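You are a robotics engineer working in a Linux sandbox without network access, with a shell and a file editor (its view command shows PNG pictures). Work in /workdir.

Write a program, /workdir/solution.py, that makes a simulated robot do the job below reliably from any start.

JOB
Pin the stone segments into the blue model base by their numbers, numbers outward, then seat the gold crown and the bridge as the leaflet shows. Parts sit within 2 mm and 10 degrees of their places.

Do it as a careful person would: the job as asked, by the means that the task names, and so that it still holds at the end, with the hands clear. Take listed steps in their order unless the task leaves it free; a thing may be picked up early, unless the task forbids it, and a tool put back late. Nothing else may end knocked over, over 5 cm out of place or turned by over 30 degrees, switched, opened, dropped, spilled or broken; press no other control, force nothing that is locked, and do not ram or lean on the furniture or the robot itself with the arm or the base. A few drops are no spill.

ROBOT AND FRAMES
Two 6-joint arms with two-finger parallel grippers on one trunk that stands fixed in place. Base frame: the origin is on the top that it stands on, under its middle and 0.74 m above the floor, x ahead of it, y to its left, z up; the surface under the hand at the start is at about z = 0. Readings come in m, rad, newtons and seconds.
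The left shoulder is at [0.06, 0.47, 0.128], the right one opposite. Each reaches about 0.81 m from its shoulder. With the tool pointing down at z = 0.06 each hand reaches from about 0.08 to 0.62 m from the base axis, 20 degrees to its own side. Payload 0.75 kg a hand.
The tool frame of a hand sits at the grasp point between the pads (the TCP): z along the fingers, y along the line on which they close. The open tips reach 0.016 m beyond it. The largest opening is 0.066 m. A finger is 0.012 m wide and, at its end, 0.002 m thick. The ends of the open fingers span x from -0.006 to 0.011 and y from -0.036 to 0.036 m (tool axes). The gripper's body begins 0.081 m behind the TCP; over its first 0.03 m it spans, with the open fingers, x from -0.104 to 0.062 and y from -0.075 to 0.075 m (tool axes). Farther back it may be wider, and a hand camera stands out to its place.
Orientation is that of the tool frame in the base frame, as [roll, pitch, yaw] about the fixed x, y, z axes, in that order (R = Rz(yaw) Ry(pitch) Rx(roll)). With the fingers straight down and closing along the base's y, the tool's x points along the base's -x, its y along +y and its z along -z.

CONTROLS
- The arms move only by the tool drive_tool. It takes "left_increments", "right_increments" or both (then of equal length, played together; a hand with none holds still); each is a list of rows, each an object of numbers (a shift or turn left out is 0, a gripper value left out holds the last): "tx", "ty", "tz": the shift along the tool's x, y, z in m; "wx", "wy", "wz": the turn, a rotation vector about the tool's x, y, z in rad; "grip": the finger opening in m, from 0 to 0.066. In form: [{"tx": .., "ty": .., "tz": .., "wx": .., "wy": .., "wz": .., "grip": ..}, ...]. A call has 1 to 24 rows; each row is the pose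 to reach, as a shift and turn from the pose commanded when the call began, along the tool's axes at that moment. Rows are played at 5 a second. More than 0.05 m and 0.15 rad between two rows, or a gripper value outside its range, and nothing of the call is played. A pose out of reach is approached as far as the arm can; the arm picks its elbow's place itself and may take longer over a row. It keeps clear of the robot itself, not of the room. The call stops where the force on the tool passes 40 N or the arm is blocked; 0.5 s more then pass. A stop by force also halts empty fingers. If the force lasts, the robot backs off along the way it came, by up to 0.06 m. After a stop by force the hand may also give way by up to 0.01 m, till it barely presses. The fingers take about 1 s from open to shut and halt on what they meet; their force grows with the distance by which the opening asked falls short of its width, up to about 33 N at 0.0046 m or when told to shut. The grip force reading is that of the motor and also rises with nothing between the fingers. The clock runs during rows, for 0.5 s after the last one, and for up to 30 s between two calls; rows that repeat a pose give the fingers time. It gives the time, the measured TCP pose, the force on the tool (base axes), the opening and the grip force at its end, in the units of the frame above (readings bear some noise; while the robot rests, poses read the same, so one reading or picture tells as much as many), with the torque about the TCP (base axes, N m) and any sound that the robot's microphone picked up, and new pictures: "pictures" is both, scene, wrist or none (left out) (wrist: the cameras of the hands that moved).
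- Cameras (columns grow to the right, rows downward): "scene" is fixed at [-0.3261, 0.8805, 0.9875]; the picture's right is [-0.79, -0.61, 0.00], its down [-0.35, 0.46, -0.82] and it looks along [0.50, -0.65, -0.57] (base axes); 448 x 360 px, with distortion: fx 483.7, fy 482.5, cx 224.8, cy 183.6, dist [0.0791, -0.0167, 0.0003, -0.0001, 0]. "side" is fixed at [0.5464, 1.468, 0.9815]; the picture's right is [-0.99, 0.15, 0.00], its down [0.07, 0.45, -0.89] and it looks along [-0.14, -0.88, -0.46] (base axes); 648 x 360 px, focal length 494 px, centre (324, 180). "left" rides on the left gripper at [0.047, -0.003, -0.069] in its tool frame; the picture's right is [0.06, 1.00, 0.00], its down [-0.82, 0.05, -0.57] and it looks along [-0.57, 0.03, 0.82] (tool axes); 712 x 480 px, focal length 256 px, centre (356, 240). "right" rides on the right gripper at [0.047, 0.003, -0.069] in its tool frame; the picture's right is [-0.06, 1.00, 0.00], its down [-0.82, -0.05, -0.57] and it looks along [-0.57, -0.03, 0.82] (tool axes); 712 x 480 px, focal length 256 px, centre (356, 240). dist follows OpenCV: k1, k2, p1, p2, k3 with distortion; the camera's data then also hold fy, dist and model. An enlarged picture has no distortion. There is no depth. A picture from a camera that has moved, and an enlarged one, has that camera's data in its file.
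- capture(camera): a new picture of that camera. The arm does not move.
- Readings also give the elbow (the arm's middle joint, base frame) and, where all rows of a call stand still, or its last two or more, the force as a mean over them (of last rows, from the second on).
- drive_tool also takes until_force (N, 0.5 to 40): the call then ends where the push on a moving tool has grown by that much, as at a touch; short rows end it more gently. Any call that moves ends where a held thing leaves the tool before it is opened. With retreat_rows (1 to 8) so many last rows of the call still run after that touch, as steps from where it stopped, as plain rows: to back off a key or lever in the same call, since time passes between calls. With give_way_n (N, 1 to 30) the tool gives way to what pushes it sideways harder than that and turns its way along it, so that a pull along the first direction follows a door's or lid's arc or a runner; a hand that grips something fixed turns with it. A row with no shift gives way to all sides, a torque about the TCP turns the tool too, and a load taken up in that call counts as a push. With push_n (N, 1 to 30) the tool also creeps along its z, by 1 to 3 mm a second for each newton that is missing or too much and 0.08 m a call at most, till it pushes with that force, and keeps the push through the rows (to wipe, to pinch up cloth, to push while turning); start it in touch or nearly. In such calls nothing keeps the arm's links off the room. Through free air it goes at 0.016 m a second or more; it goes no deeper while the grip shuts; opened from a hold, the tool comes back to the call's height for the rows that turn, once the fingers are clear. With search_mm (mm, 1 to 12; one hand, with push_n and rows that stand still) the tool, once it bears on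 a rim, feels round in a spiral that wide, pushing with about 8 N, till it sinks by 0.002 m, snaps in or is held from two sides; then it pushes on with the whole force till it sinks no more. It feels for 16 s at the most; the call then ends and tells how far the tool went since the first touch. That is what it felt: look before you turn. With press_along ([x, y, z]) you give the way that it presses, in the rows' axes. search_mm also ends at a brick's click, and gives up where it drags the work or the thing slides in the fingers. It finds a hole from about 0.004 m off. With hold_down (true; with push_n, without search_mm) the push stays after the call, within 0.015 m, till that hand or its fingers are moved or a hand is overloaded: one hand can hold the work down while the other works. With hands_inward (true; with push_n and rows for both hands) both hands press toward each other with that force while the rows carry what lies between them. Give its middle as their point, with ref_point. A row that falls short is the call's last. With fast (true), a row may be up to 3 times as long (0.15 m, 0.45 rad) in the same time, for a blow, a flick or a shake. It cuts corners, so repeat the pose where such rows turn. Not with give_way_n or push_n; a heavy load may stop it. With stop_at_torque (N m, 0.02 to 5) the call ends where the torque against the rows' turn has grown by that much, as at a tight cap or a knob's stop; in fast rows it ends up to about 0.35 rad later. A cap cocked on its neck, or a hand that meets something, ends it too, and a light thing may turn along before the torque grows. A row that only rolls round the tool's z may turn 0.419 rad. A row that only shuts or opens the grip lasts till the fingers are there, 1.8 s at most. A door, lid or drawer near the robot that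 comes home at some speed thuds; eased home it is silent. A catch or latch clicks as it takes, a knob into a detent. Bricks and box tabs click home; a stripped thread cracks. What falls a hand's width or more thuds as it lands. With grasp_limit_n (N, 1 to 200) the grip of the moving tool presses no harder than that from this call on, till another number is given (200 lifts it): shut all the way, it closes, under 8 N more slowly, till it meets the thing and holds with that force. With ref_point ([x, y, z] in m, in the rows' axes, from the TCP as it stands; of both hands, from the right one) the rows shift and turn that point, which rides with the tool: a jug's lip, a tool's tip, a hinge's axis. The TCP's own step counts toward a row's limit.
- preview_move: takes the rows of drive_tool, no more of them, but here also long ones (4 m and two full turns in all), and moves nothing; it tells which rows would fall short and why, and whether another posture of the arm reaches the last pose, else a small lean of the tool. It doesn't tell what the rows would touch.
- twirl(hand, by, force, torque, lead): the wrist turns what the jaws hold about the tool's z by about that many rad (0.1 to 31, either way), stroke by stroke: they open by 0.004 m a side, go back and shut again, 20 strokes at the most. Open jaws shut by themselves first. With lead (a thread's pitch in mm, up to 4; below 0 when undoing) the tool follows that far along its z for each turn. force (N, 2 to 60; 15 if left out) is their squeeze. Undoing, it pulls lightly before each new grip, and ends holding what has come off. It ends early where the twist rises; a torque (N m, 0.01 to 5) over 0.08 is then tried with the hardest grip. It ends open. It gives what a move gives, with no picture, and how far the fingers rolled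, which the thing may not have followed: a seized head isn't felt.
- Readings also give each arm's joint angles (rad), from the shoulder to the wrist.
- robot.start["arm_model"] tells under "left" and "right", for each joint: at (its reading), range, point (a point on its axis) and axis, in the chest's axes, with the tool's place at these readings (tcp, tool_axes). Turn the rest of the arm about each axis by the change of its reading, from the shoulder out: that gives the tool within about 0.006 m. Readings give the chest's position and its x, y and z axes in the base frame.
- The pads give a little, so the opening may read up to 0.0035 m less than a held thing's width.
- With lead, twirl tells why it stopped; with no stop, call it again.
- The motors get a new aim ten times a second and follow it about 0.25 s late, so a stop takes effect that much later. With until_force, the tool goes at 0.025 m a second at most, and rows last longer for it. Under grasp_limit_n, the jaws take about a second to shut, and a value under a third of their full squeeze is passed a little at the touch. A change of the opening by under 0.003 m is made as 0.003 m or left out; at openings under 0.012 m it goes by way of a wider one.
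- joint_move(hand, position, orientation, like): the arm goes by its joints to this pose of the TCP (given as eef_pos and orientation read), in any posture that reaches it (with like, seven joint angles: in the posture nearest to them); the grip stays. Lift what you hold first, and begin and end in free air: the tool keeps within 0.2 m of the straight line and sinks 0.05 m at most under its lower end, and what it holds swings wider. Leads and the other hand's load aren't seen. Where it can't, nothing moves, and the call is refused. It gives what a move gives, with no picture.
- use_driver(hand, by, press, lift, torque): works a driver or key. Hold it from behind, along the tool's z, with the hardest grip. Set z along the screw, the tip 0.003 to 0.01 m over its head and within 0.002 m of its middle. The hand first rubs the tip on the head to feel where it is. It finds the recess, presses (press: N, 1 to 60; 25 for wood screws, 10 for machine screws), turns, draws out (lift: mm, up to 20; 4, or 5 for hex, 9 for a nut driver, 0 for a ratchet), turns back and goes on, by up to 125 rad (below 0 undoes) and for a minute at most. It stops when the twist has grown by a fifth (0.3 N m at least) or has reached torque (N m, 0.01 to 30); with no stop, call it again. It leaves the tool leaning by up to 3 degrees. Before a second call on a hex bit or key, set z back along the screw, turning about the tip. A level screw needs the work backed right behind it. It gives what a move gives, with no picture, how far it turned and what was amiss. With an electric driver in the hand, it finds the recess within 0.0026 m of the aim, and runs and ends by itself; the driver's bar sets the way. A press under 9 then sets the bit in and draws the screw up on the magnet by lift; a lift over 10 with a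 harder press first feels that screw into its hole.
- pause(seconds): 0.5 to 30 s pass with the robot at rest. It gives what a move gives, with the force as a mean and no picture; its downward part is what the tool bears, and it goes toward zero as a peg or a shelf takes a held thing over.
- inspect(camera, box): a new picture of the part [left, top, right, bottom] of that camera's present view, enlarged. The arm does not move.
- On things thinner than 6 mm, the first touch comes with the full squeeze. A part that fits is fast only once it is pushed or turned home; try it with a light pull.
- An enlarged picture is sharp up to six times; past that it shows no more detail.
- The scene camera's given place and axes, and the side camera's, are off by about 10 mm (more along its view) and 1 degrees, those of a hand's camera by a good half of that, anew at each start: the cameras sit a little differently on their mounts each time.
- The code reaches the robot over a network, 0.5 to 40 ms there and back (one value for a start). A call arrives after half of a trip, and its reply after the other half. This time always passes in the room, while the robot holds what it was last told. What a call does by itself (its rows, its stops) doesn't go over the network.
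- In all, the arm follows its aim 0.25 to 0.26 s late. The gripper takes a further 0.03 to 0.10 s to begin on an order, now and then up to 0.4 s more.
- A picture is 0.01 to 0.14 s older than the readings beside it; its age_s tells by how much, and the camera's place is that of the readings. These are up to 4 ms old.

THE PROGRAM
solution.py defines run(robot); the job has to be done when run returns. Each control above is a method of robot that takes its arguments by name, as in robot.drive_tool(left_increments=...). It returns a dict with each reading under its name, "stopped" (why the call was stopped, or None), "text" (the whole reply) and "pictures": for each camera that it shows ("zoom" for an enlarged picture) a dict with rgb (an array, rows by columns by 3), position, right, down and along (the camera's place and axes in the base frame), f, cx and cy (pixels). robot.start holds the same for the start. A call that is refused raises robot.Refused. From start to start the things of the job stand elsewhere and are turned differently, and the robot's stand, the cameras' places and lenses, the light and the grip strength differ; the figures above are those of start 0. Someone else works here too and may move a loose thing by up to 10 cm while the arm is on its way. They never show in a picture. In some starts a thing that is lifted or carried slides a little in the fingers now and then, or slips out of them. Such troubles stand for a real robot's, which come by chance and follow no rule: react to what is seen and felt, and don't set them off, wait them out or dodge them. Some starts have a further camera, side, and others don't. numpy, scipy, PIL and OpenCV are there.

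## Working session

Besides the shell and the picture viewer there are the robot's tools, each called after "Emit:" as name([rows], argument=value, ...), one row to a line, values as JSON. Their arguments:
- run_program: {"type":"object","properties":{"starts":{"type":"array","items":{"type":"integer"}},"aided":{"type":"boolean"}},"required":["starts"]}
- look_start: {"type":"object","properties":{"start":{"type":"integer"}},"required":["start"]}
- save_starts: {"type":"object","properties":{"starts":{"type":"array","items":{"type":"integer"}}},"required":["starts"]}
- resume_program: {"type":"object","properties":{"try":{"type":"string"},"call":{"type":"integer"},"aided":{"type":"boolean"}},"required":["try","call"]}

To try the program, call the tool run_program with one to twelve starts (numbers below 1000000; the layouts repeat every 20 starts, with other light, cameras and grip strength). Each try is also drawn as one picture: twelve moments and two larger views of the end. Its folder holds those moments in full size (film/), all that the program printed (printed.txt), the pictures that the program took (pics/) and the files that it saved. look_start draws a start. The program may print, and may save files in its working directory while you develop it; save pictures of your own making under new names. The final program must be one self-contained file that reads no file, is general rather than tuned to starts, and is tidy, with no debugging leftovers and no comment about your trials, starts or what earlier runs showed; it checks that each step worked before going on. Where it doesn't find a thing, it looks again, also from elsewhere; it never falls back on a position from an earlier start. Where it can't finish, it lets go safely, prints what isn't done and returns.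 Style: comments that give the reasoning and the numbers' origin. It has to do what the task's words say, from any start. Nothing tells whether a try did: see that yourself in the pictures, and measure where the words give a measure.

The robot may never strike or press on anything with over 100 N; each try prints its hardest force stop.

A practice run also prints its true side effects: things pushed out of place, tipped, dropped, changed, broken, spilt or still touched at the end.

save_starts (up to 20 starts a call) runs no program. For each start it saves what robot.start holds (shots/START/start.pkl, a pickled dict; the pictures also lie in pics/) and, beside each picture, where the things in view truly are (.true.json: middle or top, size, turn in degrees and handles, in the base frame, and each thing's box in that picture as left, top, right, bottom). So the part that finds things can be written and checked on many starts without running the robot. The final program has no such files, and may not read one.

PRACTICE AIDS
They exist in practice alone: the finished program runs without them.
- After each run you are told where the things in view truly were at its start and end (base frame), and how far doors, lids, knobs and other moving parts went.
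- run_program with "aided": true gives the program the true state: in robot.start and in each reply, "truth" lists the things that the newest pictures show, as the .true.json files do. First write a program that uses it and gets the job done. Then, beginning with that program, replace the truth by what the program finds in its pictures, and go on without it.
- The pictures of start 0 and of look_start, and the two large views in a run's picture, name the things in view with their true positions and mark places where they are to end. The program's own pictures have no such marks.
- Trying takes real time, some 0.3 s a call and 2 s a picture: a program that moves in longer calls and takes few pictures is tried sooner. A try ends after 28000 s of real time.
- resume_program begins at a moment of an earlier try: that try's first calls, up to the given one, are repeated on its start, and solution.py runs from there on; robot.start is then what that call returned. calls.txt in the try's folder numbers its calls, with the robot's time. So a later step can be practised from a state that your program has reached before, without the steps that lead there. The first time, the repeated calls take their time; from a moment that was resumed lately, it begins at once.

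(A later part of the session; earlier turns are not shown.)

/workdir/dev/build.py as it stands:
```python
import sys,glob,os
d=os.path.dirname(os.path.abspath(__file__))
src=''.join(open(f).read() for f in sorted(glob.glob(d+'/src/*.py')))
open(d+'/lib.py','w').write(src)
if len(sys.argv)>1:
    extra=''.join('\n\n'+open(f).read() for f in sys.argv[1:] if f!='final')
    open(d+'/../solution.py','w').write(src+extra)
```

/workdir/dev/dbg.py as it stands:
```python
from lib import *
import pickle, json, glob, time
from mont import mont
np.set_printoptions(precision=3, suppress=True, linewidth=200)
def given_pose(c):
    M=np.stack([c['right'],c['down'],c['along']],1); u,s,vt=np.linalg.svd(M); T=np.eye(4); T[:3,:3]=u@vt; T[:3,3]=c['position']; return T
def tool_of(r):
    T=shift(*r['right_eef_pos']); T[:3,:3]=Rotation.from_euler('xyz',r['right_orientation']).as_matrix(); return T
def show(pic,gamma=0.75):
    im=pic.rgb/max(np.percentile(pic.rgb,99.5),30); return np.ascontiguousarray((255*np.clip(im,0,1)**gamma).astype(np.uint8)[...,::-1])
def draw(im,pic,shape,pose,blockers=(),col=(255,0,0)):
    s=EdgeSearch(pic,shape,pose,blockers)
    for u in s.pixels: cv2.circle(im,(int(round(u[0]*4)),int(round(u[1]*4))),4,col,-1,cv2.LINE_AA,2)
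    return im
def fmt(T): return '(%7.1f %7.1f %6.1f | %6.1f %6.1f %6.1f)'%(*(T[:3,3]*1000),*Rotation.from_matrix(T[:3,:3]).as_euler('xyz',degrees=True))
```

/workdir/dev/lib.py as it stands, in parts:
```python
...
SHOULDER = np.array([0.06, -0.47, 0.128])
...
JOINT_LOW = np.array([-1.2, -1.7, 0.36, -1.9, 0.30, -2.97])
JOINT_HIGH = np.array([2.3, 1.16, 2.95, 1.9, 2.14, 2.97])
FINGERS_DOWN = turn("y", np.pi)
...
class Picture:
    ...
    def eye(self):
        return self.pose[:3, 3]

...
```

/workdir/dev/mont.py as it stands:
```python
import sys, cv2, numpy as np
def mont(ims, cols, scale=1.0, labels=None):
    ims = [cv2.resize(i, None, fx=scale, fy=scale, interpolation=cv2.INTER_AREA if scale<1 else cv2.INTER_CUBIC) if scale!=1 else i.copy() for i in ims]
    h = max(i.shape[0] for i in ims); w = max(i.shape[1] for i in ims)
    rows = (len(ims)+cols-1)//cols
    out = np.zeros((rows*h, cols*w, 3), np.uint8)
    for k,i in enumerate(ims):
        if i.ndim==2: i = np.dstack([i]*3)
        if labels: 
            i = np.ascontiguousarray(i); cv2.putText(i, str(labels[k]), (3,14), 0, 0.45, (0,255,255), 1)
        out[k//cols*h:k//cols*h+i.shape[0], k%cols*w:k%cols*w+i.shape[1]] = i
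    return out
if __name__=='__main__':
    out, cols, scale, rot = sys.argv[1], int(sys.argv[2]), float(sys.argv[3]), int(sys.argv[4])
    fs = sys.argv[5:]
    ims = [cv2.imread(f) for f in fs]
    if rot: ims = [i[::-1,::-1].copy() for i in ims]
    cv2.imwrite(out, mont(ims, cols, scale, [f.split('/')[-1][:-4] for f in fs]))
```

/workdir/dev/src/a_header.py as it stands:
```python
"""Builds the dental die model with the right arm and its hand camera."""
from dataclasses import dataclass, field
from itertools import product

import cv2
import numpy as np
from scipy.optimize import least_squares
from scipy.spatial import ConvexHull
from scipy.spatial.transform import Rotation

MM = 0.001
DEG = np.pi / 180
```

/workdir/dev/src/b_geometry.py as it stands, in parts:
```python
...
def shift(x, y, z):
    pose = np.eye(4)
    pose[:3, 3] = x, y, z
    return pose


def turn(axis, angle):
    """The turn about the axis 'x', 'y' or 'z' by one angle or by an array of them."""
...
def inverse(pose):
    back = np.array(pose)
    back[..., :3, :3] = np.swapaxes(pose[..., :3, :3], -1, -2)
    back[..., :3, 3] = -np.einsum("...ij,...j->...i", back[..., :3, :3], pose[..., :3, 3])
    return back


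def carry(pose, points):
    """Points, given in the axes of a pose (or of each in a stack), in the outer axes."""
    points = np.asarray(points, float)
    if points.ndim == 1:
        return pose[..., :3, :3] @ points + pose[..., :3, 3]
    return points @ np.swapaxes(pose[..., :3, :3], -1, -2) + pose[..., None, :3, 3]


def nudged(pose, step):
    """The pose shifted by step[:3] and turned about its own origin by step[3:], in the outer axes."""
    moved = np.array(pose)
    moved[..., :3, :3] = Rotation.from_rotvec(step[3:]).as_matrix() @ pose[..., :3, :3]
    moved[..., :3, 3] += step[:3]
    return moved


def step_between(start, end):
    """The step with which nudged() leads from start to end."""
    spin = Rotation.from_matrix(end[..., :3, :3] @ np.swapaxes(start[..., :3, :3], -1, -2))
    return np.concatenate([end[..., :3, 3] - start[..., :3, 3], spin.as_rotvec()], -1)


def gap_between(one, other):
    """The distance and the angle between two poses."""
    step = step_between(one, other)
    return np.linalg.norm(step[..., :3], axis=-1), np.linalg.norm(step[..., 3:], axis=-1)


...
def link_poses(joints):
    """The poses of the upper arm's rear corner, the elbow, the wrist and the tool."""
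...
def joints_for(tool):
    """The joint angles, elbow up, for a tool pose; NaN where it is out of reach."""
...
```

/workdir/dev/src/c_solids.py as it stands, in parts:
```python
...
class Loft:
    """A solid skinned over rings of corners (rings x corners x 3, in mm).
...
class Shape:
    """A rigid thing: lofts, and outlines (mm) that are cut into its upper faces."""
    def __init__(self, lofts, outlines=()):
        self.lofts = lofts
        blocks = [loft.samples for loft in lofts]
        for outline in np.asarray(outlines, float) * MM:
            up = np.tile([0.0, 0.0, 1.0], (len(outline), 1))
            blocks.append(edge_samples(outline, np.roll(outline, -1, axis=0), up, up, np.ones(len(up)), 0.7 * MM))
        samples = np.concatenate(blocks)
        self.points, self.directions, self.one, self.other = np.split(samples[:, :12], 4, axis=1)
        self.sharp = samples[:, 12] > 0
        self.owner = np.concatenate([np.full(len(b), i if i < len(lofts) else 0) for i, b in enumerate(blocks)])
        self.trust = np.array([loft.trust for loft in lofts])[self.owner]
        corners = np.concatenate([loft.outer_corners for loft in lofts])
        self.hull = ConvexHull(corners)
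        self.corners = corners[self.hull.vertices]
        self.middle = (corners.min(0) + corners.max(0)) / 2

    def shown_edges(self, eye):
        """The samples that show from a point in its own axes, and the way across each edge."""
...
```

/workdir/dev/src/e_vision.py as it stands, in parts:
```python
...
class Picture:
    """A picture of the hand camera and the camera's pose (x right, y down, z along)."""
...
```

```bash
cd /workdir/dev
python3 - <<'E'
import re
s=open('src/c_solids.py').read()
s+='''

def box(x, y, z, paint="black", spacing=8.0):
    """The box that spans the ranges x, y and z (mm)."""
    return Loft([[(x[i], y[j], level) for i, j in ((1, 1), (0, 1), (0, 0), (1, 0))] for level in z], paint, spacing=spacing)


def circle(radius, z, x=0.0, y=0.0, corners=12):
    """A ring of corners that encloses a circle."""
    angles = np.arange(corners) * 2 * np.pi / corners
    radius = radius / np.cos(np.pi / corners)
    return np.column_stack([x + radius * np.cos(angles), y + radius * np.sin(angles), np.full(corners, z)])


@dataclass(eq=False)
class Thing:
    """A shape in its place, and how far the arm is to stay from it."""
    shape: Shape
    pose: np.ndarray
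    margin: float = 3 * MM

    @property
    def middle(self):
        return carry(self.pose, self.shape.middle)

    def distances(self, points, reach):
        """How far points lie outside of it (a little less by its corners), up to `reach`."""
        found = np.full(len(points), reach)
        near = np.flatnonzero(((points - self.middle) ** 2).sum(1) < (self.shape.radius + reach) ** 2)
        if len(near):
            local = carry(inverse(self.pose), points[near])
            for loft in self.shape.lofts:
                found[near] = np.minimum(found[near], (local @ loft.planes[:, :3].T + loft.planes[:, 3]).max(1))
        return found


def clearance(points, things, reach=20 * MM):
    """The least room between points and things, beyond the things' margins."""
    points = points.reshape(-1, 3)
    return min([reach] + [thing.distances(points, reach + thing.margin).min() - thing.margin for thing in things])
'''
s=s.replace("        self.middle = (corners.min(0) + corners.max(0)) / 2\n","        self.middle = (corners.min(0) + corners.max(0)) / 2\n        self.radius = np.linalg.norm(corners - self.middle, axis=1).max()\n")
open('src/c_solids.py','w').write(s)
E
cat > src/d_robot_model.py <<'E'


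# ---------------------------------------------------------------------------
# The robot's own shapes (mm), measured in the hand cameras' pictures
# ---------------------------------------------------------------------------

WIDE_OPEN = 66 * MM
FINGER_TIP = np.array([3.8, 0, 15.3]) * MM      # the middle of the tips' edge, in the tool's axes
# Sections of a finger: z, least and greatest x, inner and outer face beyond half the opening.
FINGER_SECTIONS = [(15.3, -1.26, 8.86, 0.0, 1.56), (-12, -10.8, 14.3, 2.9, 13.6),
                   (-54, -30, 32, 5.0, 28), (-75, -30, 32, 5.0, 28)]
HAND_BODY = [box((-25, 25), (-76, 76), (-105, -75)),        # the fingers' rail
             box((47, 69), (-10, 14), (-89, -67)),          # the camera
             box((-110, -25), (-23, 23), (-150, -103)),     # the housing opposite
             box((-35, 45), (-35, 35), (-200, -105))]       # the gripper's motor


def finger_rings(opening, side, sections):
    return [[(x, side * (opening / MM / 2 + y), z) for x, y in ((low, inner), (high, inner), (high, outer), (low, outer))]
            for z, low, high, inner, outer in sections]


@lru_cache(maxsize=None)
def fingers(opening):
    """The fingers' ends, whose outline shows where the camera sits."""
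    shape = Shape([Loft(finger_rings(opening, side, FINGER_SECTIONS[:2]), "black", crease=np.pi, spacing=1.0)
                   for side in (-1, 1)])
    # Where the model is cut off, the real fingers go on.
    shape.trust = shape.trust * (shape.points[:, 2] > (FINGER_SECTIONS[1][0] + 0.5) * MM)
    return shape


@lru_cache(maxsize=None)
def hand_shape(opening):
    return Shape([Loft(finger_rings(opening, side, FINGER_SECTIONS[:3]), "black", spacing=50) for side in (-1, 1)])


@lru_cache(maxsize=None)
def hand_points(opening):
    """Points all over the hand, closest together at the fingertips."""
    levels = [15.3, 13, 10, 7, 4, 0, -4, -8, -12, -18, -25, -33, -42, -54, -66]
    table = np.array(FINGER_SECTIONS[::-1])
    sections = np.column_stack([np.interp(levels, table[:, 0], column) for column in table.T])
    rings = np.concatenate([finger_rings(opening, side, sections) for side in (-1, 1)]) * MM
    between = (rings + np.roll(rings, 1, axis=1)) / 2
    return np.concatenate([rings.reshape(-1, 3), between.reshape(-1, 3)] +
                          [part for loft in HAND_BODY for part in (loft.corners, loft.samples[:, :3])])


LINK_RADIUS = 45 * MM
OWN_FOOT = Thing(Shape([Loft([circle(108, 0), circle(108, 22)], "black", spacing=50)]), shift(*SHOULDER[:2], 0))
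OWN_COLUMN = Thing(Shape([Loft([circle(60, 0), circle(55, 175)], "black", spacing=50)]), shift(*SHOULDER[:2], 0), 15 * MM)
MAST = Thing(Shape([Loft([circle(46, 0), circle(46, 45)], "black", spacing=50),
                    Loft([circle(40, 45), circle(40, 110), circle(35, 600, x=-150)], "black", spacing=50)]),
             np.eye(4), 10 * MM)
E
sed -i 's/^from itertools import product/from functools import lru_cache\nfrom itertools import product/' src/a_header.py
cat > src/g_arm.py <<'E'


# ---------------------------------------------------------------------------
# The arm: calibrated readings, and moves that allow for the joints' friction
# ---------------------------------------------------------------------------

class Trouble(Exception):
    """A step has not worked; the caller looks again and plans anew."""


def read_tool(reply):
    pose = shift(*reply["right_eef_pos"])
    pose[:3, :3] = Rotation.from_euler("xyz", reply["right_orientation"]).as_matrix()
    return pose


def read_camera(data):
    pose = shift(*data["position"])
    pose[:3, :3] = Rotation.from_matrix(np.column_stack([data["right"], data["down"], data["along"]])).as_matrix()
    return pose


def straight(start, end, spacing=4 * MM):
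    """Poses on the straight way from start to end, both included."""
    step = step_between(start, end)
    count = int(max(np.linalg.norm(step[:3]) / spacing, np.linalg.norm(step[3:]) / 0.05)) + 2
    return np.array([nudged(start, share * step) for share in np.linspace(0, 1, count)])


class Arm:
    # A joint starts to move only when its aim leads by this much (rad), as read in small
    # steps to and fro. The band's middle depends on the posture and is learnt on the way.
    DEAD_BAND = np.array([4.0, 13.0, 7.0, 2.5, 6.0, 4.5]) * 1e-3

    def __init__(self, robot):
        self.robot = robot
        self.offsets = np.zeros(6)
        self.note(robot.start)
        self.given_camera = inverse(read_tool(robot.start)) @ read_camera(robot.start["pictures"]["right"])
        self.camera = self.given_camera
        self.lens = {key: robot.start["pictures"]["right"][key] for key in ("f", "cx", "cy", "rgb")}
        self.grip = WIDE_OPEN
        self.sag = np.zeros(6)
        self.band = self.DEAD_BAND.copy()
        self.aim = self.reading

    def note(self, reply):
        self.reply = reply
        self.reading = joints_for(read_tool(reply))
        self.opening = reply["right_gripper_width"]

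    @property
    def joints(self):
        return self.reading + self.offsets

    @property
    def pose(self):
        return link_poses(self.joints)[3]

    def camera_pose(self, reading):
        return link_poses(reading + self.offsets)[3] @ self.camera

    def send(self, aims, **options):
        """Plays joint aims as rows; returns why the robot stopped, if it did."""
        for first in range(0, len(aims), 24):
            poses = inverse(link_poses(self.aim)[3]) @ link_poses(aims[first:first + 24])[3]
            rows = [dict(zip(("tx", "ty", "tz", "wx", "wy", "wz"), step.tolist()), grip=float(self.grip))
                    for step in step_between(np.eye(4), poses)]
            self.note(self.robot.drive_tool(right_increments=rows, **options))
            self.aim = aims[first:first + 24][-1]
            if self.reply["stopped"]:
                self.aim = self.reading + self.sag
                return self.reply["stopped"]
        return None

    def rows_along(self, aims, pace):
        """Aims on the way through the given ones, at most `pace` metres (and 0.13 rad) apart."""
        aims = np.vstack([self.aim, aims])
        fine = np.concatenate([np.linspace(a, b, 2 + int(abs(b - a).max() / 0.01))[1:] for a, b in zip(aims, aims[1:])])
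        fine = np.vstack([self.aim, fine])
        poses = link_poses(fine)[3]
        distance, angle = gap_between(poses[:-1], poses[1:])
        progress = np.r_[0, np.cumsum(np.maximum(distance / pace, angle / 0.13) + 1e-9)]
        marks = np.linspace(0, progress[-1], int(progress[-1]) + 2)[1:]
        return np.column_stack([np.interp(marks, progress, column) for column in fine.T])

    def follow(self, path, pace=0.04, learn=True, **options):
        """Moves through true joint angles, each aim leading its joint by the dead band."""
        before = self.reading
        goals = np.asarray(path) - self.offsets
        steps = np.diff(np.vstack([before, goals]), axis=0)
        ways = np.tanh(steps / 6e-4)
        aims = goals + self.sag + ways * self.band
        # The joints get time to arrive; the last row then eases off, lest they creep on.
        rows = np.vstack([self.rows_along(aims, pace), aims[-1], aims[-1], goals[-1] + self.sag])
        stopped = self.send(rows, **options)
        if learn and not stopped:
            driven = abs(ways[-1]) > 0.8
            self.sag = self.sag + np.where(driven, goals[-1] - self.reading, 0).clip(-0.02, 0.02)
        return stopped

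    def set_grip(self, opening, **options):
        self.grip = opening
        self.send(np.array([self.aim, self.aim]), **options)

    def look(self, points=None):
        """A new picture, enlarged (six times at most) to what holds the given points."""
        if points is None:
            data = self.robot.capture(camera="right")["pictures"]["right"]
        else:
            whole = Picture(self.lens, self.camera_pose(self.reading))
            pixels = whole.pixels(np.asarray(points))
            half = np.clip((np.ptp(pixels, axis=0) / whole.size).max() / 2, 1 / 12, 1 / 2) * whole.size
            middle = np.clip((pixels.min(0) + pixels.max(0)) / 2, half, whole.size - half)
            frame = np.r_[middle - half, middle + half].round().astype(int).tolist()
            data = self.robot.inspect(camera="right", box=frame)["pictures"]["zoom"]
        picture = Picture(data, self.camera_pose(self.reading))
        picture.reading, picture.opening = self.reading, self.opening
        return picture
E
cat > x1.py <<'E'
import pickle
def run(robot):
    np.set_printoptions(precision=1, suppress=True, linewidth=200)
    A=Arm(robot); log=[]
    rng=np.random.default_rng(1)
    for r,az,z,yaw,pitch in ((0.3,0.6,0.12,0.5,0),(0.45,0.9,0.12,2,0.3),(0.56,1.0,0.12,0,-0.3),(0.2,0.6,0.12,0,0.2),(0.33,0.8,0.12,-1.5,0.6)):
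        P=shift(0.06+r*np.cos(az),-0.47+r*np.sin(az),z)@turn('z',az+yaw)@turn('y',pitch)@FINGERS_DOWN
        q=joints_for(P); assert np.isfinite(q).all() and (q>JOINT_LOW).all() and (q<JOINT_HIGH).all(),q
        A.sag[:]=0
        A.follow([q],learn=False)
        for amp in (0.05,):
            for s in (1,-1,1,-1):
                A.send(np.array([q+s*amp*np.array([1,.6,-.6,1,1,1])*k for k in (0,.5,1,1,1)]))
                log.append(dict(kind='band',r=r,s=s,aim=A.aim,read=A.reading))
        A.follow([q])
        for k in range(5):
            G=nudged(P,np.r_[rng.normal(0,0.002,3),rng.normal(0,0.005,3)])
            for it in range(4):
                A.follow([joints_for(G)])
                log.append(dict(kind='servo',r=r,it=it,err=step_between(A.pose,G),dq=joints_for(G)-A.joints,sag=A.sag.copy()))
    print(A.reply['text'])
    # self-clearance map
    A.follow([joints_for(shift(.26,-.30,.12)@FINGERS_DOWN)])
    def prev(G):
        st=step_between(np.eye(4),inverse(link_poses(A.aim)[3])@G)
        return robot.preview_move(right_increments=[dict(zip(("tx","ty","tz","wx","wy","wz"),st.tolist()))])['text']
    for r in (0.2,0.17,0.15,0.13,0.11):
        for yaw in (0,1.57,2.6):
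            for pitch in (0,0.35):
                az=0.8
                G=shift(0.06+r*np.cos(az),-0.47+r*np.sin(az),0.02)@turn('z',az)@turn('y',pitch)@turn('z',yaw)@FINGERS_DOWN
                log.append(dict(kind='prev',r=r,yaw=yaw,pitch=pitch,G=G,text=prev(G)))
    for r in (0.16,0.13,0.11,0.09,0.07):
        for yaw in (0,1.57,2.6):
            G=shift(r*.8,-r*.6,0.03)@turn('z',-0.64+yaw)@FINGERS_DOWN
            log.append(dict(kind='mast',r=r,yaw=yaw,pitch=0,G=G,text=prev(G)))
    pickle.dump(log,open('log.pkl','wb'))
E
python3 build.py x1.py && python3 -c "import lib; print(len(lib.hand_points(0.02)))"
```

```text
640
```

Emit:
run_program(starts=[2])

```text
start 2: the program ran to its end; ended at 195 s after 176 calls; force stops 0; side effects: none; picture: runs/009_start2/film.png
truly, at the start (base frame, m): blue model base middle [0.317, -0.273, 0.015], turned -98.0 degrees; molar segment middle [0.197, -0.326, 0.004], turned 171.0 degrees; crown die middle [0.342, -0.399, 0.005], turned 41.0 degrees; three-tooth segment middle [0.292, -0.011, 0.011], turned -63.0 degrees; left incisor segment middle [0.205, -0.291, 0.018], turned -55.0 degrees; right incisor segment middle [0.138, -0.275, 0.018], turned -175.0 degrees; canine segment middle [0.39, -0.398, 0.018], turned -146.0 degrees; premolar die middle [0.085, -0.111, 0.003], turned 60.0 degrees; gap segment middle [0.081, -0.34, 0.005], turned 79.0 degrees; bridge die middle [0.224, -0.206, 0.005], turned 164.0 degrees; gold crown middle [0.338, -0.033, 0.026], turned -79.0 degrees; porcelain bridge middle [0.348, -0.081, 0.026], turned -79.0 degrees; incisal pin middle [0.44, 0.462, 0.049], turned -90.0 degrees; green upper model middle [0.343, 0.455, 0.014], turned -90.0 degrees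; post rack middle [0.439, 0.51, 0.012], turned -90.0 degrees; white mounting plate middle [0.349, 0.55, 0.015], turned -90.0 degrees
truly, at the end (base frame, m): blue model base middle [0.317, -0.273, 0.015], turned -98.0 degrees; molar segment middle [0.197, -0.326, 0.004], turned 171.0 degrees; crown die middle [0.342, -0.399, 0.005], turned 41.0 degrees; three-tooth segment middle [0.292, -0.011, 0.011], turned -63.0 degrees; left incisor segment middle [0.205, -0.291, 0.018], turned -55.0 degrees; right incisor segment middle [0.138, -0.275, 0.018], turned -175.0 degrees; canine segment middle [0.39, -0.398, 0.018], turned -146.0 degrees; premolar die middle [0.085, -0.111, 0.003], turned 60.0 degrees; gap segment middle [0.081, -0.34, 0.005], turned 79.0 degrees; bridge die middle [0.224, -0.206, 0.005], turned 164.0 degrees; gold crown middle [0.338, -0.033, 0.026], turned -79.0 degrees; porcelain bridge middle [0.348, -0.081, 0.026], turned -79.0 degrees; incisal pin middle [0.44, 0.462, 0.049], turned -90.0 degrees; die rack middle [0.269, -0.445, 0.009], turned -90.0 degrees; green upper model middle [0.343, 0.455, 0.014], turned -90.0 degrees; post rack middle [0.439, 0.51, 0.012], turned -90.0 degrees
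time_s: 190.5
left_eef_pos: [0.3956, 0.4694, 0.2046]
left_orientation: [3.141, -0.009, -3.14]
left_ft_force: [0.0, 0.2, -0.1]
left_moment: [-0.04, -0.01, 0.02]
left_gripper_width: 0.0661
left_grasp_force: 0.1
left_joint angles: [0.002, -0.07, 0.0, 1.731, 0.0, 1.489, 0.002]
left_elbow: [0.099, 0.4698, 0.431]
right_eef_pos: [0.2906, -0.2334, 0.1196]
right_orientation: [3.14, -0.602, 2.439]
right_ft_force: [0.4, 0.3, 0.9]
right_moment: [-0.02, 0.07, 0.05]
right_gripper_width: 0.0661
right_grasp_force: 0.1
right_joint angles: [0.476, 0.099, 0.0, 1.943, 0.562, 1.388, 0.991]
right_elbow: [0.139, -0.429, 0.421]
right joints allow a turn about the tool's z of: [1.92, -4.014]
chest position: [-0.0002, 0.0, 0.1279]
chest axes: [[1.0, 0.0, 0.0], [0.0, 1.0, 0.0], [0.0, 0.0, 1.0]]
```

```bash
cd /workdir/dev; cat > /tmp/a.py <<'E'
import sys; sys.path.insert(0,'/workdir/dev')
from dbg import *
np.set_printoptions(precision=1)
L=pickle.load(open('/workdir/runs/009_start2/log.pkl','rb'))
for r in (0.2,0.3,0.33,0.45,0.56):
    B=np.array([(l['aim']-l['read'])*1000 for l in L if l['kind']=='band' and l['r']==r])
    print(r,'half',(B[::2].mean(0)-B[1::2].mean(0))/2,'mid',B.mean(0))
    for it in range(4):
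        E=np.array([l['err'] for l in L if l['kind']=='servo' and l['r']==r and l['it']==it])*1000
        Q=np.array([l['dq'] for l in L if l['kind']=='servo' and l['r']==r and l['it']==it])*1000
        print('    ',it,np.sqrt((E**2).mean(0)),np.sqrt((Q**2).mean(0)))
for l in [l for l in L if l['kind']=='servo'][20:32]: print(l['it'],l['dq']*1000,l['sag']*1000)
for l in L:
    if l['kind'] in('prev','mast'):
        P=carry(l['G'],hand_points(0.066))
        print(l['kind'],l['r'],l['yaw'],l['pitch'],'q2 %.2f'%joints_for(l['G'])[2],'col %.0f foot %.0f mast %.0f'%tuple(1000*t.distances(P,.1).min() for t in (OWN_COLUMN,OWN_FOOT,MAST)),l['text'][:150].replace('\n',' '))
E
python3 /tmp/a.py
```

```text
0.2 half [ 1.  13.  -4.9  3.4  3.1  1. ] mid [-2.3 -0.3 -1.3  1.9 -2.1 -3.5]
     0 [0.6 0.5 0.6 1.6 2.1 3.3] [2.5 2.8 1.2 1.5 2.6 2.8]
     1 [0.8 0.6 0.5 1.5 2.2 5.5] [1.7 3.9 1.7 1.5 2.2 5.8]
     2 [0.5 0.9 0.4 3.2 2.9 4.3] [2.6 1.9 2.3 1.1 2.7 2.9]
     3 [0.3 1.  0.4 3.3 2.4 1.5] [2.9 1.  1.1 2.2 3.3 2. ]
0.3 half [ 0.9 16.6 -6.6  5.4  3.5  1.3] mid [-1.1 -3.4 -1.9  2.7 -2.9 -0.3]
     0 [1.  0.4 0.9 1.4 1.9 2.6] [1.5 3.5 3.1 2.2 2.2 2.7]
     1 [0.8 0.7 1.1 1.1 2.8 2.2] [3.3 1.4 3.1 1.7 4.8 3.7]
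     2 [0.5 1.  0.7 2.4 3.5 2.8] [3.3 2.  2.1 0.6 4.  3.4]
     3 [0.4 0.9 0.7 2.8 3.4 3.6] [1.9 2.1 3.1 3.3 3.5 5.4]
0.33 half [ 2.3 18.6 -5.9  3.3  5.2  1.2] mid [ 1.8 -7.9 -0.8  3.1  0.8  1.6]
     0 [0.3 0.7 1.6 2.7 3.8 4.3] [3.7 3.8 2.4 2.5 4.6 3.1]
     1 [0.4 0.5 1.3 2.5 2.5 3.3] [2.4 2.  2.8 1.6 4.3 2.9]
     2 [0.7 0.3 0.5 1.6 2.3 6.7] [2.8 1.2 1.8 2.5 3.1 3.2]
     3 [0.7 0.4 1.  2.5 2.6 5.7] [2.9 1.2 2.5 3.2 3.7 2.9]
0.45 half [ 1.5 21.1 -9.2  3.3  7.7  1. ] mid [ -1.6 -12.9  -0.8   5.7  -1.8  -2.8]
     0 [0.9 0.9 3.6 7.1 3.8 3.1] [1.6 8.3 2.2 1.2 3.5 3.1]
     1 [0.9 1.1 2.4 7.2 4.9 4. ] [1.8 3.8 3.2 2.4 6.6 5.3]
     2 [1.1 1.1 0.6 3.6 3.3 5. ] [2.2 3.4 3.6 3.1 3.9 7.2]
     3 [0.8 1.  1.6 4.7 2.6 3.3] [2.3 2.5 2.7 0.8 2.  3.5]
0.56 half [ 2.2 21.8 -5.5  2.7  3.9  2.3] mid [ -1.6 -16.5  -2.4   8.3  -3.5  -5.4]
     0 [0.8 1.  5.4 6.4 5.3 4.7] [1.8 9.7 3.7 1.3 3.4 4. ]
     1 [1.2 1.  1.7 3.  3.  3.7] [1.7 2.2 5.3 2.4 4.7 2.4]
     2 [1.  0.8 1.8 3.8 3.1 2.8] [2.2 2.1 3.5 3.1 2.5 2.4]
     3 [1.5 0.7 1.8 4.1 1.4 3.4] [2.6 2.  3.8 2.4 2.7 3.4]
0 [ 1.9 -7.6  3.9 -0.6  1.5  3. ] [  2.  -11.8   4.8   1.9  -5.1   3.7]
1 [-1.8 -7.2 -6.1  0.4  2.  -0.7] [  0.1 -19.   -1.3   1.9  -3.    3. ]
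2 [ 0.8 -5.8  6.6  3.2 -2.3 -4.9] [  0.9 -24.8   5.3   1.9  -5.4  -1.8]
3 [-3.4  2.7 -3.9  0.4  2.8  1.1] [ -2.5 -22.2   1.4   2.2  -2.6  -0.7]
0 [ 2.   0.9  0.6  0.3 -2.6 -1.9] [ -0.5 -21.2   2.    2.5  -5.2  -2.7]
1 [-0.2  1.1  0.2 -2.   3.   7.3] [ -0.7 -20.2   2.    2.5  -2.2   4.6]
2 [-0.3  1.9 -3.9  2.1 -0.7 -8.7] [ -0.7 -18.3   2.    4.6  -2.9  -4.1]
3 [ 0.6  1.6  1.5 -1.8 -0.7  4.7] [ -0.7 -16.7   3.5   2.8  -3.6   0.6]
0 [-1.3  8.7 -0.5  1.4 -7.1 -1.1] [ -2.   -8.    3.    4.2 -10.7  -0.5]
1 [ 0.8  4.1 -2.8  1.6 12.7 -3. ] [-1.1 -3.9  3.   5.8  2.  -3.5]
2 [-2.2 -0.  -0.8 -1.  -7.7  3.1] [-3.3 -4.   2.2  4.8 -5.7 -0.4]
3 [ 2.3 -1.   0.8 -0.2  3.  -1.4] [-1.  -4.   2.9  4.5 -2.7 -1.8]
prev 0.2 0 0 q2 2.60 col 73 foot 59 mast 100 every row is in reach
prev 0.2 0 0.35 q2 2.38 col 100 foot 77 mast 100 every row is in reach
prev 0.2 1.57 0 q2 2.60 col 66 foot 38 mast 100 every row is in reach
prev 0.2 1.57 0.35 q2 2.38 col 97 foot 52 mast 100 every row is in reach
prev 0.2 2.6 0 q2 2.60 col 44 foot 42 mast 100 right hand would fall short: row 1 (row 1: joint 6 at its end (1 is at the shoulder); short by 0.025 m and 0.593 rad; another posture of the arm reach
prev 0.2 2.6 0.35 q2 2.38 col 81 foot 60 mast 100 right hand would fall short: row 1 (row 1: joint 6 at its end (1 is at the shoulder); short by 0.03 m and 0.716 rad; another posture of the arm reache
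prev 0.17 0 0 q2 2.69 col 43 foot 38 mast 100 every row is in reach
prev 0.17 0 0.35 q2 2.48 col 71 foot 48 mast 100 every row is in reach
prev 0.17 1.57 0 q2 2.69 col 36 foot 15 mast 100 right hand would fall short: row 1 (row 1: the arm would meet the robot's body; short by 0.013 m and 0.209 rad; no clear posture reaches the last pose
prev 0.17 1.57 0.35 q2 2.48 col 67 foot 22 mast 100 every row is in reach
prev 0.17 2.6 0 q2 2.69 col 17 foot 23 mast 100 right hand would fall short: row 1 (row 1: joint 6 at its end (1 is at the shoulder); short by 0.028 m and 0.576 rad; another posture of the arm reach
prev 0.17 2.6 0.35 q2 2.48 col 55 foot 34 mast 100 right hand would fall short: row 1 (row 1: joint 6 at its end (1 is at the shoulder); short by 0.035 m and 0.716 rad; another posture of the arm reach
prev 0.15 0 0 q2 2.75 col 23 foot 23 mast 100 every row is in reach
prev 0.15 0 0.35 q2 2.55 col 51 foot 28 mast 100 every row is in reach
prev 0.15 1.57 0 q2 2.75 col 17 foot 1 mast 100 right hand would fall short: row 1 (row 1: the arm would meet the robot's body; short by 0.034 m and 0.524 rad; no clear posture reaches the last pose
prev 0.15 1.57 0.35 q2 2.55 col 47 foot 4 mast 100 right hand would fall short: row 1 (row 1: the arm would meet the robot's body; short by 0.014 m and 0.227 rad; no clear posture reaches the last pose
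prev 0.15 2.6 0 q2 2.75 col -0 foot 10 mast 100 right hand would fall short: row 1 (row 1: joint 6 at its end (1 is at the shoulder); short by 0.031 m and 0.576 rad; no clear posture reaches the las
prev 0.15 2.6 0.35 q2 2.55 col 37 foot 16 mast 100 right hand would fall short: row 1 (row 1: joint 6 at its end (1 is at the shoulder); short by 0.038 m and 0.733 rad; another posture of the arm reach
prev 0.13 0 0 q2 2.81 col 3 foot 10 mast 100 right hand would fall short: row 1 (row 1: the arm would meet the robot's body; short by 0.009 m and 0.052 rad; no clear posture reaches the last pose
prev 0.13 0 0.35 q2 2.62 col 31 foot 9 mast 100 every row is in reach
prev 0.13 1.57 0 q2 2.81 col -3 foot -10 mast 100 right hand would fall short: row 1 (row 1: the arm would meet the robot's body; short by 0.047 m and 0.681 rad; no clear posture reaches the last pose
prev 0.13 1.57 0.35 q2 2.62 col 27 foot -5 mast 100 right hand would fall short: row 1 (row 1: the arm would meet the robot's body; short by 0.036 m and 0.524 rad; no clear posture reaches the last pose
prev 0.13 2.6 0 q2 2.81 col -12 foot -2 mast 100 right hand would fall short: row 1 (row 1: joint 6 at its end (1 is at the shoulder); short by 0.034 m and 0.576 rad; no clear posture reaches the las
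prev 0.13 2.6 0.35 q2 2.62 col 20 foot -1 mast 100 right hand would fall short: row 1 (row 1: joint 6 at its end (1 is at the shoulder); short by 0.042 m and 0.733 rad; no clear posture reaches the las
prev 0.11 0 0 q2 2.86 col -17 foot -6 mast 100 right hand would fall short: row 1 (row 1: the arm would meet the robot's body; short by 0.033 m and 0.14 rad; no clear posture reaches the last pose 
prev 0.11 0 0.35 q2 2.68 col 11 foot -8 mast 100 right hand would fall short: row 1 (row 1: the arm would meet the robot's body; short by 0.015 m and 0.07 rad; no clear posture reaches the last pose 
prev 0.11 1.57 0 q2 2.86 col -23 foot -10 mast 100 right hand would fall short: row 1 (row 1: the arm would meet the robot's body; short by 0.061 m and 0.785 rad; no clear posture reaches the last pose
prev 0.11 1.57 0.35 q2 2.68 col 7 foot -5 mast 100 right hand would fall short: row 1 (row 1: the arm would meet the robot's body; short by 0.053 m and 0.698 rad; no clear posture reaches the last pose
prev 0.11 2.6 0 q2 2.86 col -23 foot -10 mast 100 right hand would fall short: row 1 (row 1: joint 6 at its end (1 is at the shoulder); short by 0.036 m and 0.576 rad; no clear posture reaches the las
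prev 0.11 2.6 0.35 q2 2.68 col 2 foot -11 mast 100 right hand would fall short: row 1 (row 1: joint 6 at its end (1 is at the shoulder); short by 0.046 m and 0.733 rad; no clear posture reaches the las
mast 0.16 0 0 q2 1.93 col 100 foot 100 mast 49 every row is in reach
mast 0.16 1.57 0 q2 1.93 col 100 foot 100 mast 43 every row is in reach
mast 0.16 2.6 0 q2 1.93 col 100 foot 100 mast 29 every row is in reach
mast 0.13 0 0 q2 1.86 col 100 foot 100 mast 20 every row is in reach
mast 0.13 1.57 0 q2 1.86 col 100 foot 100 mast 13 every row is in reach
mast 0.13 2.6 0 q2 1.86 col 100 foot 100 mast 10 every row is in reach
mast 0.11 0 0 q2 1.82 col 100 foot 100 mast 0 every row is in reach
mast 0.11 1.57 0 q2 1.82 col 100 foot 100 mast -7 every row is in reach
mast 0.11 2.6 0 q2 1.82 col 100 foot 100 mast -0 every row is in reach
mast 0.09 0 0 q2 1.77 col 100 foot 100 mast -19 every row is in reach
mast 0.09 1.57 0 q2 1.77 col 100 foot 100 mast -26 right hand would fall short: row 1 (row 1: the arm would meet the robot's body; short by 0.01 m and 0.035 rad; no clear posture reaches the last pose 
mast 0.09 2.6 0 q2 1.77 col 100 foot 100 mast -10 every row is in reach
mast 0.07 0 0 q2 1.71 col 100 foot 100 mast -38 right hand would fall short: row 1 (row 1: the arm would meet the robot's body; short by 0.008 m and 0.017 rad; no clear posture reaches the last pose
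mast 0.07 1.57 0 q2 1.71 col 100 foot 100 mast -41 right hand would fall short: row 1 (row 1: the arm would meet the robot's body; short by 0.029 m and 0.087 rad; no clear posture reaches the last pose
mast 0.07 2.6 0 q2 1.71 col 100 foot 100 mast -20 right hand would fall short: row 1 (row 1: the arm would meet the robot's body; short by 0.009 m and 0.052 rad; no clear posture reaches the last pose
```

```bash
cd /workdir/dev
cat > x2.py <<'E'
import pickle
def run(robot):
    A=Arm(robot); log=[]
    rng=np.random.default_rng(1)
    P=shift(0.28,-0.22,0.1)@turn('z',0.5)@turn('y',0.2)@FINGERS_DOWN
    q=joints_for(P); A.follow([q])
    mid=np.array([-1,-4,-1,3,-2,-1])*1e-3
    amp=np.array([9,26,13,9,12,11])*1e-3
    for kind,n in (('pulse1',70),('pulse3',70),('hold',60)):
        for k in range(n):
            b=A.reading.copy(); lead=rng.uniform(-1,1,6)*amp
            lead=np.sign(lead)*np.sqrt(abs(lead)*amp)
            lead=np.where((b-q)*lead>0.008*abs(lead),-lead,lead)
            rows={'pulse1':[lead,0*lead],'pulse3':[lead]*3+[0*lead],'hold':[lead]*2}[kind]
            A.send(b+mid+np.array(rows))
            log.append(dict(kind=kind,lead=lead,d=A.reading-b,b=b,j=A.reply['right_joint angles']))
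    for k in range(10):
        b=A.reading.copy(); A.send(np.array([b+mid])); log.append(dict(kind='rest',lead=0*b,d=A.reading-b,b=b))
    print(A.reply['right_eef_pos'],A.reply['right_orientation'],A.reply['right_joint angles'])
    pickle.dump(log,open('log.pkl','wb'))
E
python3 build.py x2.py
cat > plot.py <<'E'
import numpy as np, cv2
def scatter(sets,w=400,h=260,title='',xl=None,yl=None):
    im=np.full((h,w,3),255,np.uint8); X=np.concatenate([s[0] for s in sets]); Y=np.concatenate([s[1] for s in sets])
    xl=xl or (X.min(),X.max()); yl=yl or (Y.min(),Y.max())
    f=lambda x,y:(int(10+(x-xl[0])/(xl[1]-xl[0]+1e-12)*(w-20)),int(h-10-(y-yl[0])/(yl[1]-yl[0]+1e-12)*(h-20)))
    for lim,ax in ((xl,0),(yl,1)):
        st=10**np.floor(np.log10((lim[1]-lim[0])/2+1e-12)); st*=1 if (lim[1]-lim[0])/st<10 else 2
        for t in np.arange(np.ceil(lim[0]/st),lim[1]/st+1e-9)*st:
            a,b=(f(t,yl[0]),f(t,yl[1])) if ax==0 else (f(xl[0],t),f(xl[1],t))
            cv2.line(im,a,b,(120,120,120) if abs(t)<1e-9 else (225,225,225)); cv2.putText(im,'%g'%round(t,6),a,0,0.33,(0,0,0))
    cols=[(0,0,255),(0,160,0),(255,0,0),(0,160,200),(200,0,200),(120,120,120),(200,200,0),(0,0,0),(0,90,160),(160,90,0)]
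    for s,c in zip(sets,cols):
        for x,y in zip(*s[:2]): cv2.circle(im,f(x,y),2 if len(s[0])<500 else 1,c,-1)
    cv2.putText(im,title,(40,14),0,0.45,(0,0,0)); return im
E
```

```text
(no output)
```

Emit:
run_program(starts=[2,7], aided=true)

```text
start 2: the program ran to its end; ended at 227 s after 211 calls; force stops 0; side effects: none; picture: runs/010_start2/film.png
truly, at the start (base frame, m): blue model base middle [0.317, -0.273, 0.015], turned -98.0 degrees; molar segment middle [0.197, -0.326, 0.004], turned 171.0 degrees; crown die middle [0.342, -0.399, 0.005], turned 41.0 degrees; three-tooth segment middle [0.292, -0.011, 0.011], turned -63.0 degrees; left incisor segment middle [0.205, -0.291, 0.018], turned -55.0 degrees; right incisor segment middle [0.138, -0.275, 0.018], turned -175.0 degrees; canine segment middle [0.39, -0.398, 0.018], turned -146.0 degrees; premolar die middle [0.085, -0.111, 0.003], turned 60.0 degrees; gap segment middle [0.081, -0.34, 0.005], turned 79.0 degrees; bridge die middle [0.224, -0.206, 0.005], turned 164.0 degrees; gold crown middle [0.338, -0.033, 0.026], turned -79.0 degrees; porcelain bridge middle [0.348, -0.081, 0.026], turned -79.0 degrees; incisal pin middle [0.44, 0.462, 0.049], turned -90.0 degrees; green upper model middle [0.343, 0.455, 0.014], turned -90.0 degrees; post rack middle [0.439, 0.51, 0.012], turned -90.0 degrees; white mounting plate middle [0.349, 0.55, 0.015], turned -90.0 degrees
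truly, at the end (base frame, m): blue model base middle [0.317, -0.273, 0.015], turned -98.0 degrees; molar segment middle [0.197, -0.326, 0.004], turned 171.0 degrees; crown die middle [0.342, -0.399, 0.005], turned 41.0 degrees; three-tooth segment middle [0.292, -0.011, 0.011], turned -63.0 degrees; left incisor segment middle [0.205, -0.291, 0.018], turned -55.0 degrees; right incisor segment middle [0.138, -0.275, 0.018], turned -175.0 degrees; canine segment middle [0.39, -0.398, 0.018], turned -146.0 degrees; premolar die middle [0.085, -0.111, 0.003], turned 60.0 degrees; gap segment middle [0.081, -0.34, 0.005], turned 79.0 degrees; bridge die middle [0.224, -0.206, 0.005], turned 164.0 degrees; porcelain bridge middle [0.348, -0.081, 0.026], turned -79.0 degrees; incisal pin middle [0.44, 0.462, 0.049], turned -90.0 degrees; crown stand middle [0.344, -0.06, 0.013], turned -79.0 degrees; die rack middle [0.234, -0.048, 0.009], turned -96.0 degrees; green upper model middle [0.343, 0.455, 0.014], turned -90.0 degrees; post rack middle [0.439, 0.51, 0.012], turned -90.0 degrees
[0.2802, -0.2188, 0.0962] [-3.136, -0.211, -2.657] [0.813, 0.141, 0.0, 1.859, 0.065, 1.344, 0.307]

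start 7: the program ran to its end; ended at 222 s after 211 calls; force stops 0; side effects: none; picture: runs/010_start7/film.png
truly, at the start (base frame, m): blue model base middle [0.198, -0.199, 0.015], turned -13.0 degrees; molar segment middle [0.03, -0.309, 0.004], turned -71.0 degrees; crown die middle [0.301, -0.285, 0.005], turned -69.0 degrees; three-tooth segment middle [0.188, 0.1, 0.009], turned 50.0 degrees; left incisor segment middle [0.036, -0.192, 0.018], turned -7.0 degrees; right incisor segment middle [0.098, -0.216, 0.018], turned 168.0 degrees; canine segment middle [0.119, -0.34, 0.018], turned 40.0 degrees; premolar die middle [0.259, -0.001, 0.003], turned 90.0 degrees; gap segment middle [0.306, -0.351, 0.005], turned 133.0 degrees; bridge die middle [0.381, -0.111, 0.005], turned -178.0 degrees; gold crown middle [0.315, -0.053, 0.026], turned -95.0 degrees; porcelain bridge middle [0.311, -0.102, 0.026], turned -95.0 degrees; incisal pin middle [0.39, 0.512, 0.049], turned -90.0 degrees; post rack middle [0.389, 0.56, 0.012], turned -90.0 degrees; green upper model middle [0.293, 0.505, 0.014], turned -90.0 degrees; leaflet middle [0.558, 0.375, 0.133], turned -90.0 degrees
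truly, at the end (base frame, m): blue model base middle [0.198, -0.199, 0.015], turned -13.0 degrees; molar segment middle [0.03, -0.309, 0.004], turned -71.0 degrees; crown die middle [0.301, -0.285, 0.005], turned -69.0 degrees; three-tooth segment middle [0.188, 0.1, 0.009], turned 50.0 degrees; left incisor segment middle [0.036, -0.192, 0.018], turned -7.0 degrees; right incisor segment middle [0.098, -0.216, 0.018], turned 168.0 degrees; canine segment middle [0.119, -0.34, 0.018], turned 40.0 degrees; premolar die middle [0.259, -0.001, 0.003], turned 90.0 degrees; gap segment middle [0.306, -0.351, 0.005], turned 133.0 degrees; bridge die middle [0.381, -0.111, 0.005], turned -178.0 degrees; gold crown middle [0.315, -0.053, 0.026], turned -95.0 degrees; porcelain bridge middle [0.311, -0.102, 0.026], turned -95.0 degrees; incisal pin middle [0.39, 0.512, 0.049], turned -90.0 degrees; crown stand middle [0.313, -0.081, 0.013], turned -95.0 degrees; die rack middle [0.219, -0.395, 0.009], turned -90.0 degrees; post rack middle [0.389, 0.56, 0.012], turned -90.0 degrees
[0.2791, -0.2182, 0.0993] [-3.13, -0.21, -2.641] [0.822, 0.138, 0.0, 1.854, 0.054, 1.354, 0.302]
```

```bash
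cd /workdir/dev; cat > /tmp/a.py <<'E'
import sys; sys.path.insert(0,'/workdir/dev')
from dbg import *
from plot import scatter
ims=[]
for s in (2,7):
    L=pickle.load(open(f'/workdir/runs/010_start{s}/log.pkl','rb'))
    for j in range(6):
        ims.append(scatter([(np.array([l['lead'][j] for l in L if l['kind']==k])*1000,np.array([l['d'][j] for l in L if l['kind']==k])*1000) for k in ('pulse1','pulse3','hold')],title=f's{s} q{j} red p1 green p3 blue hold'))
    print(np.array([l['d'] for l in L if l['kind']=='rest']).std(0)*1000)
cv2.imwrite('/tmp/m.png',mont(ims,3))
E
python3 /tmp/a.py
```

```text
[0.123 0.407 0.621 0.163 0.742 0.149]
[0.549 0.452 0.524 0.907 0.708 0.717]
```

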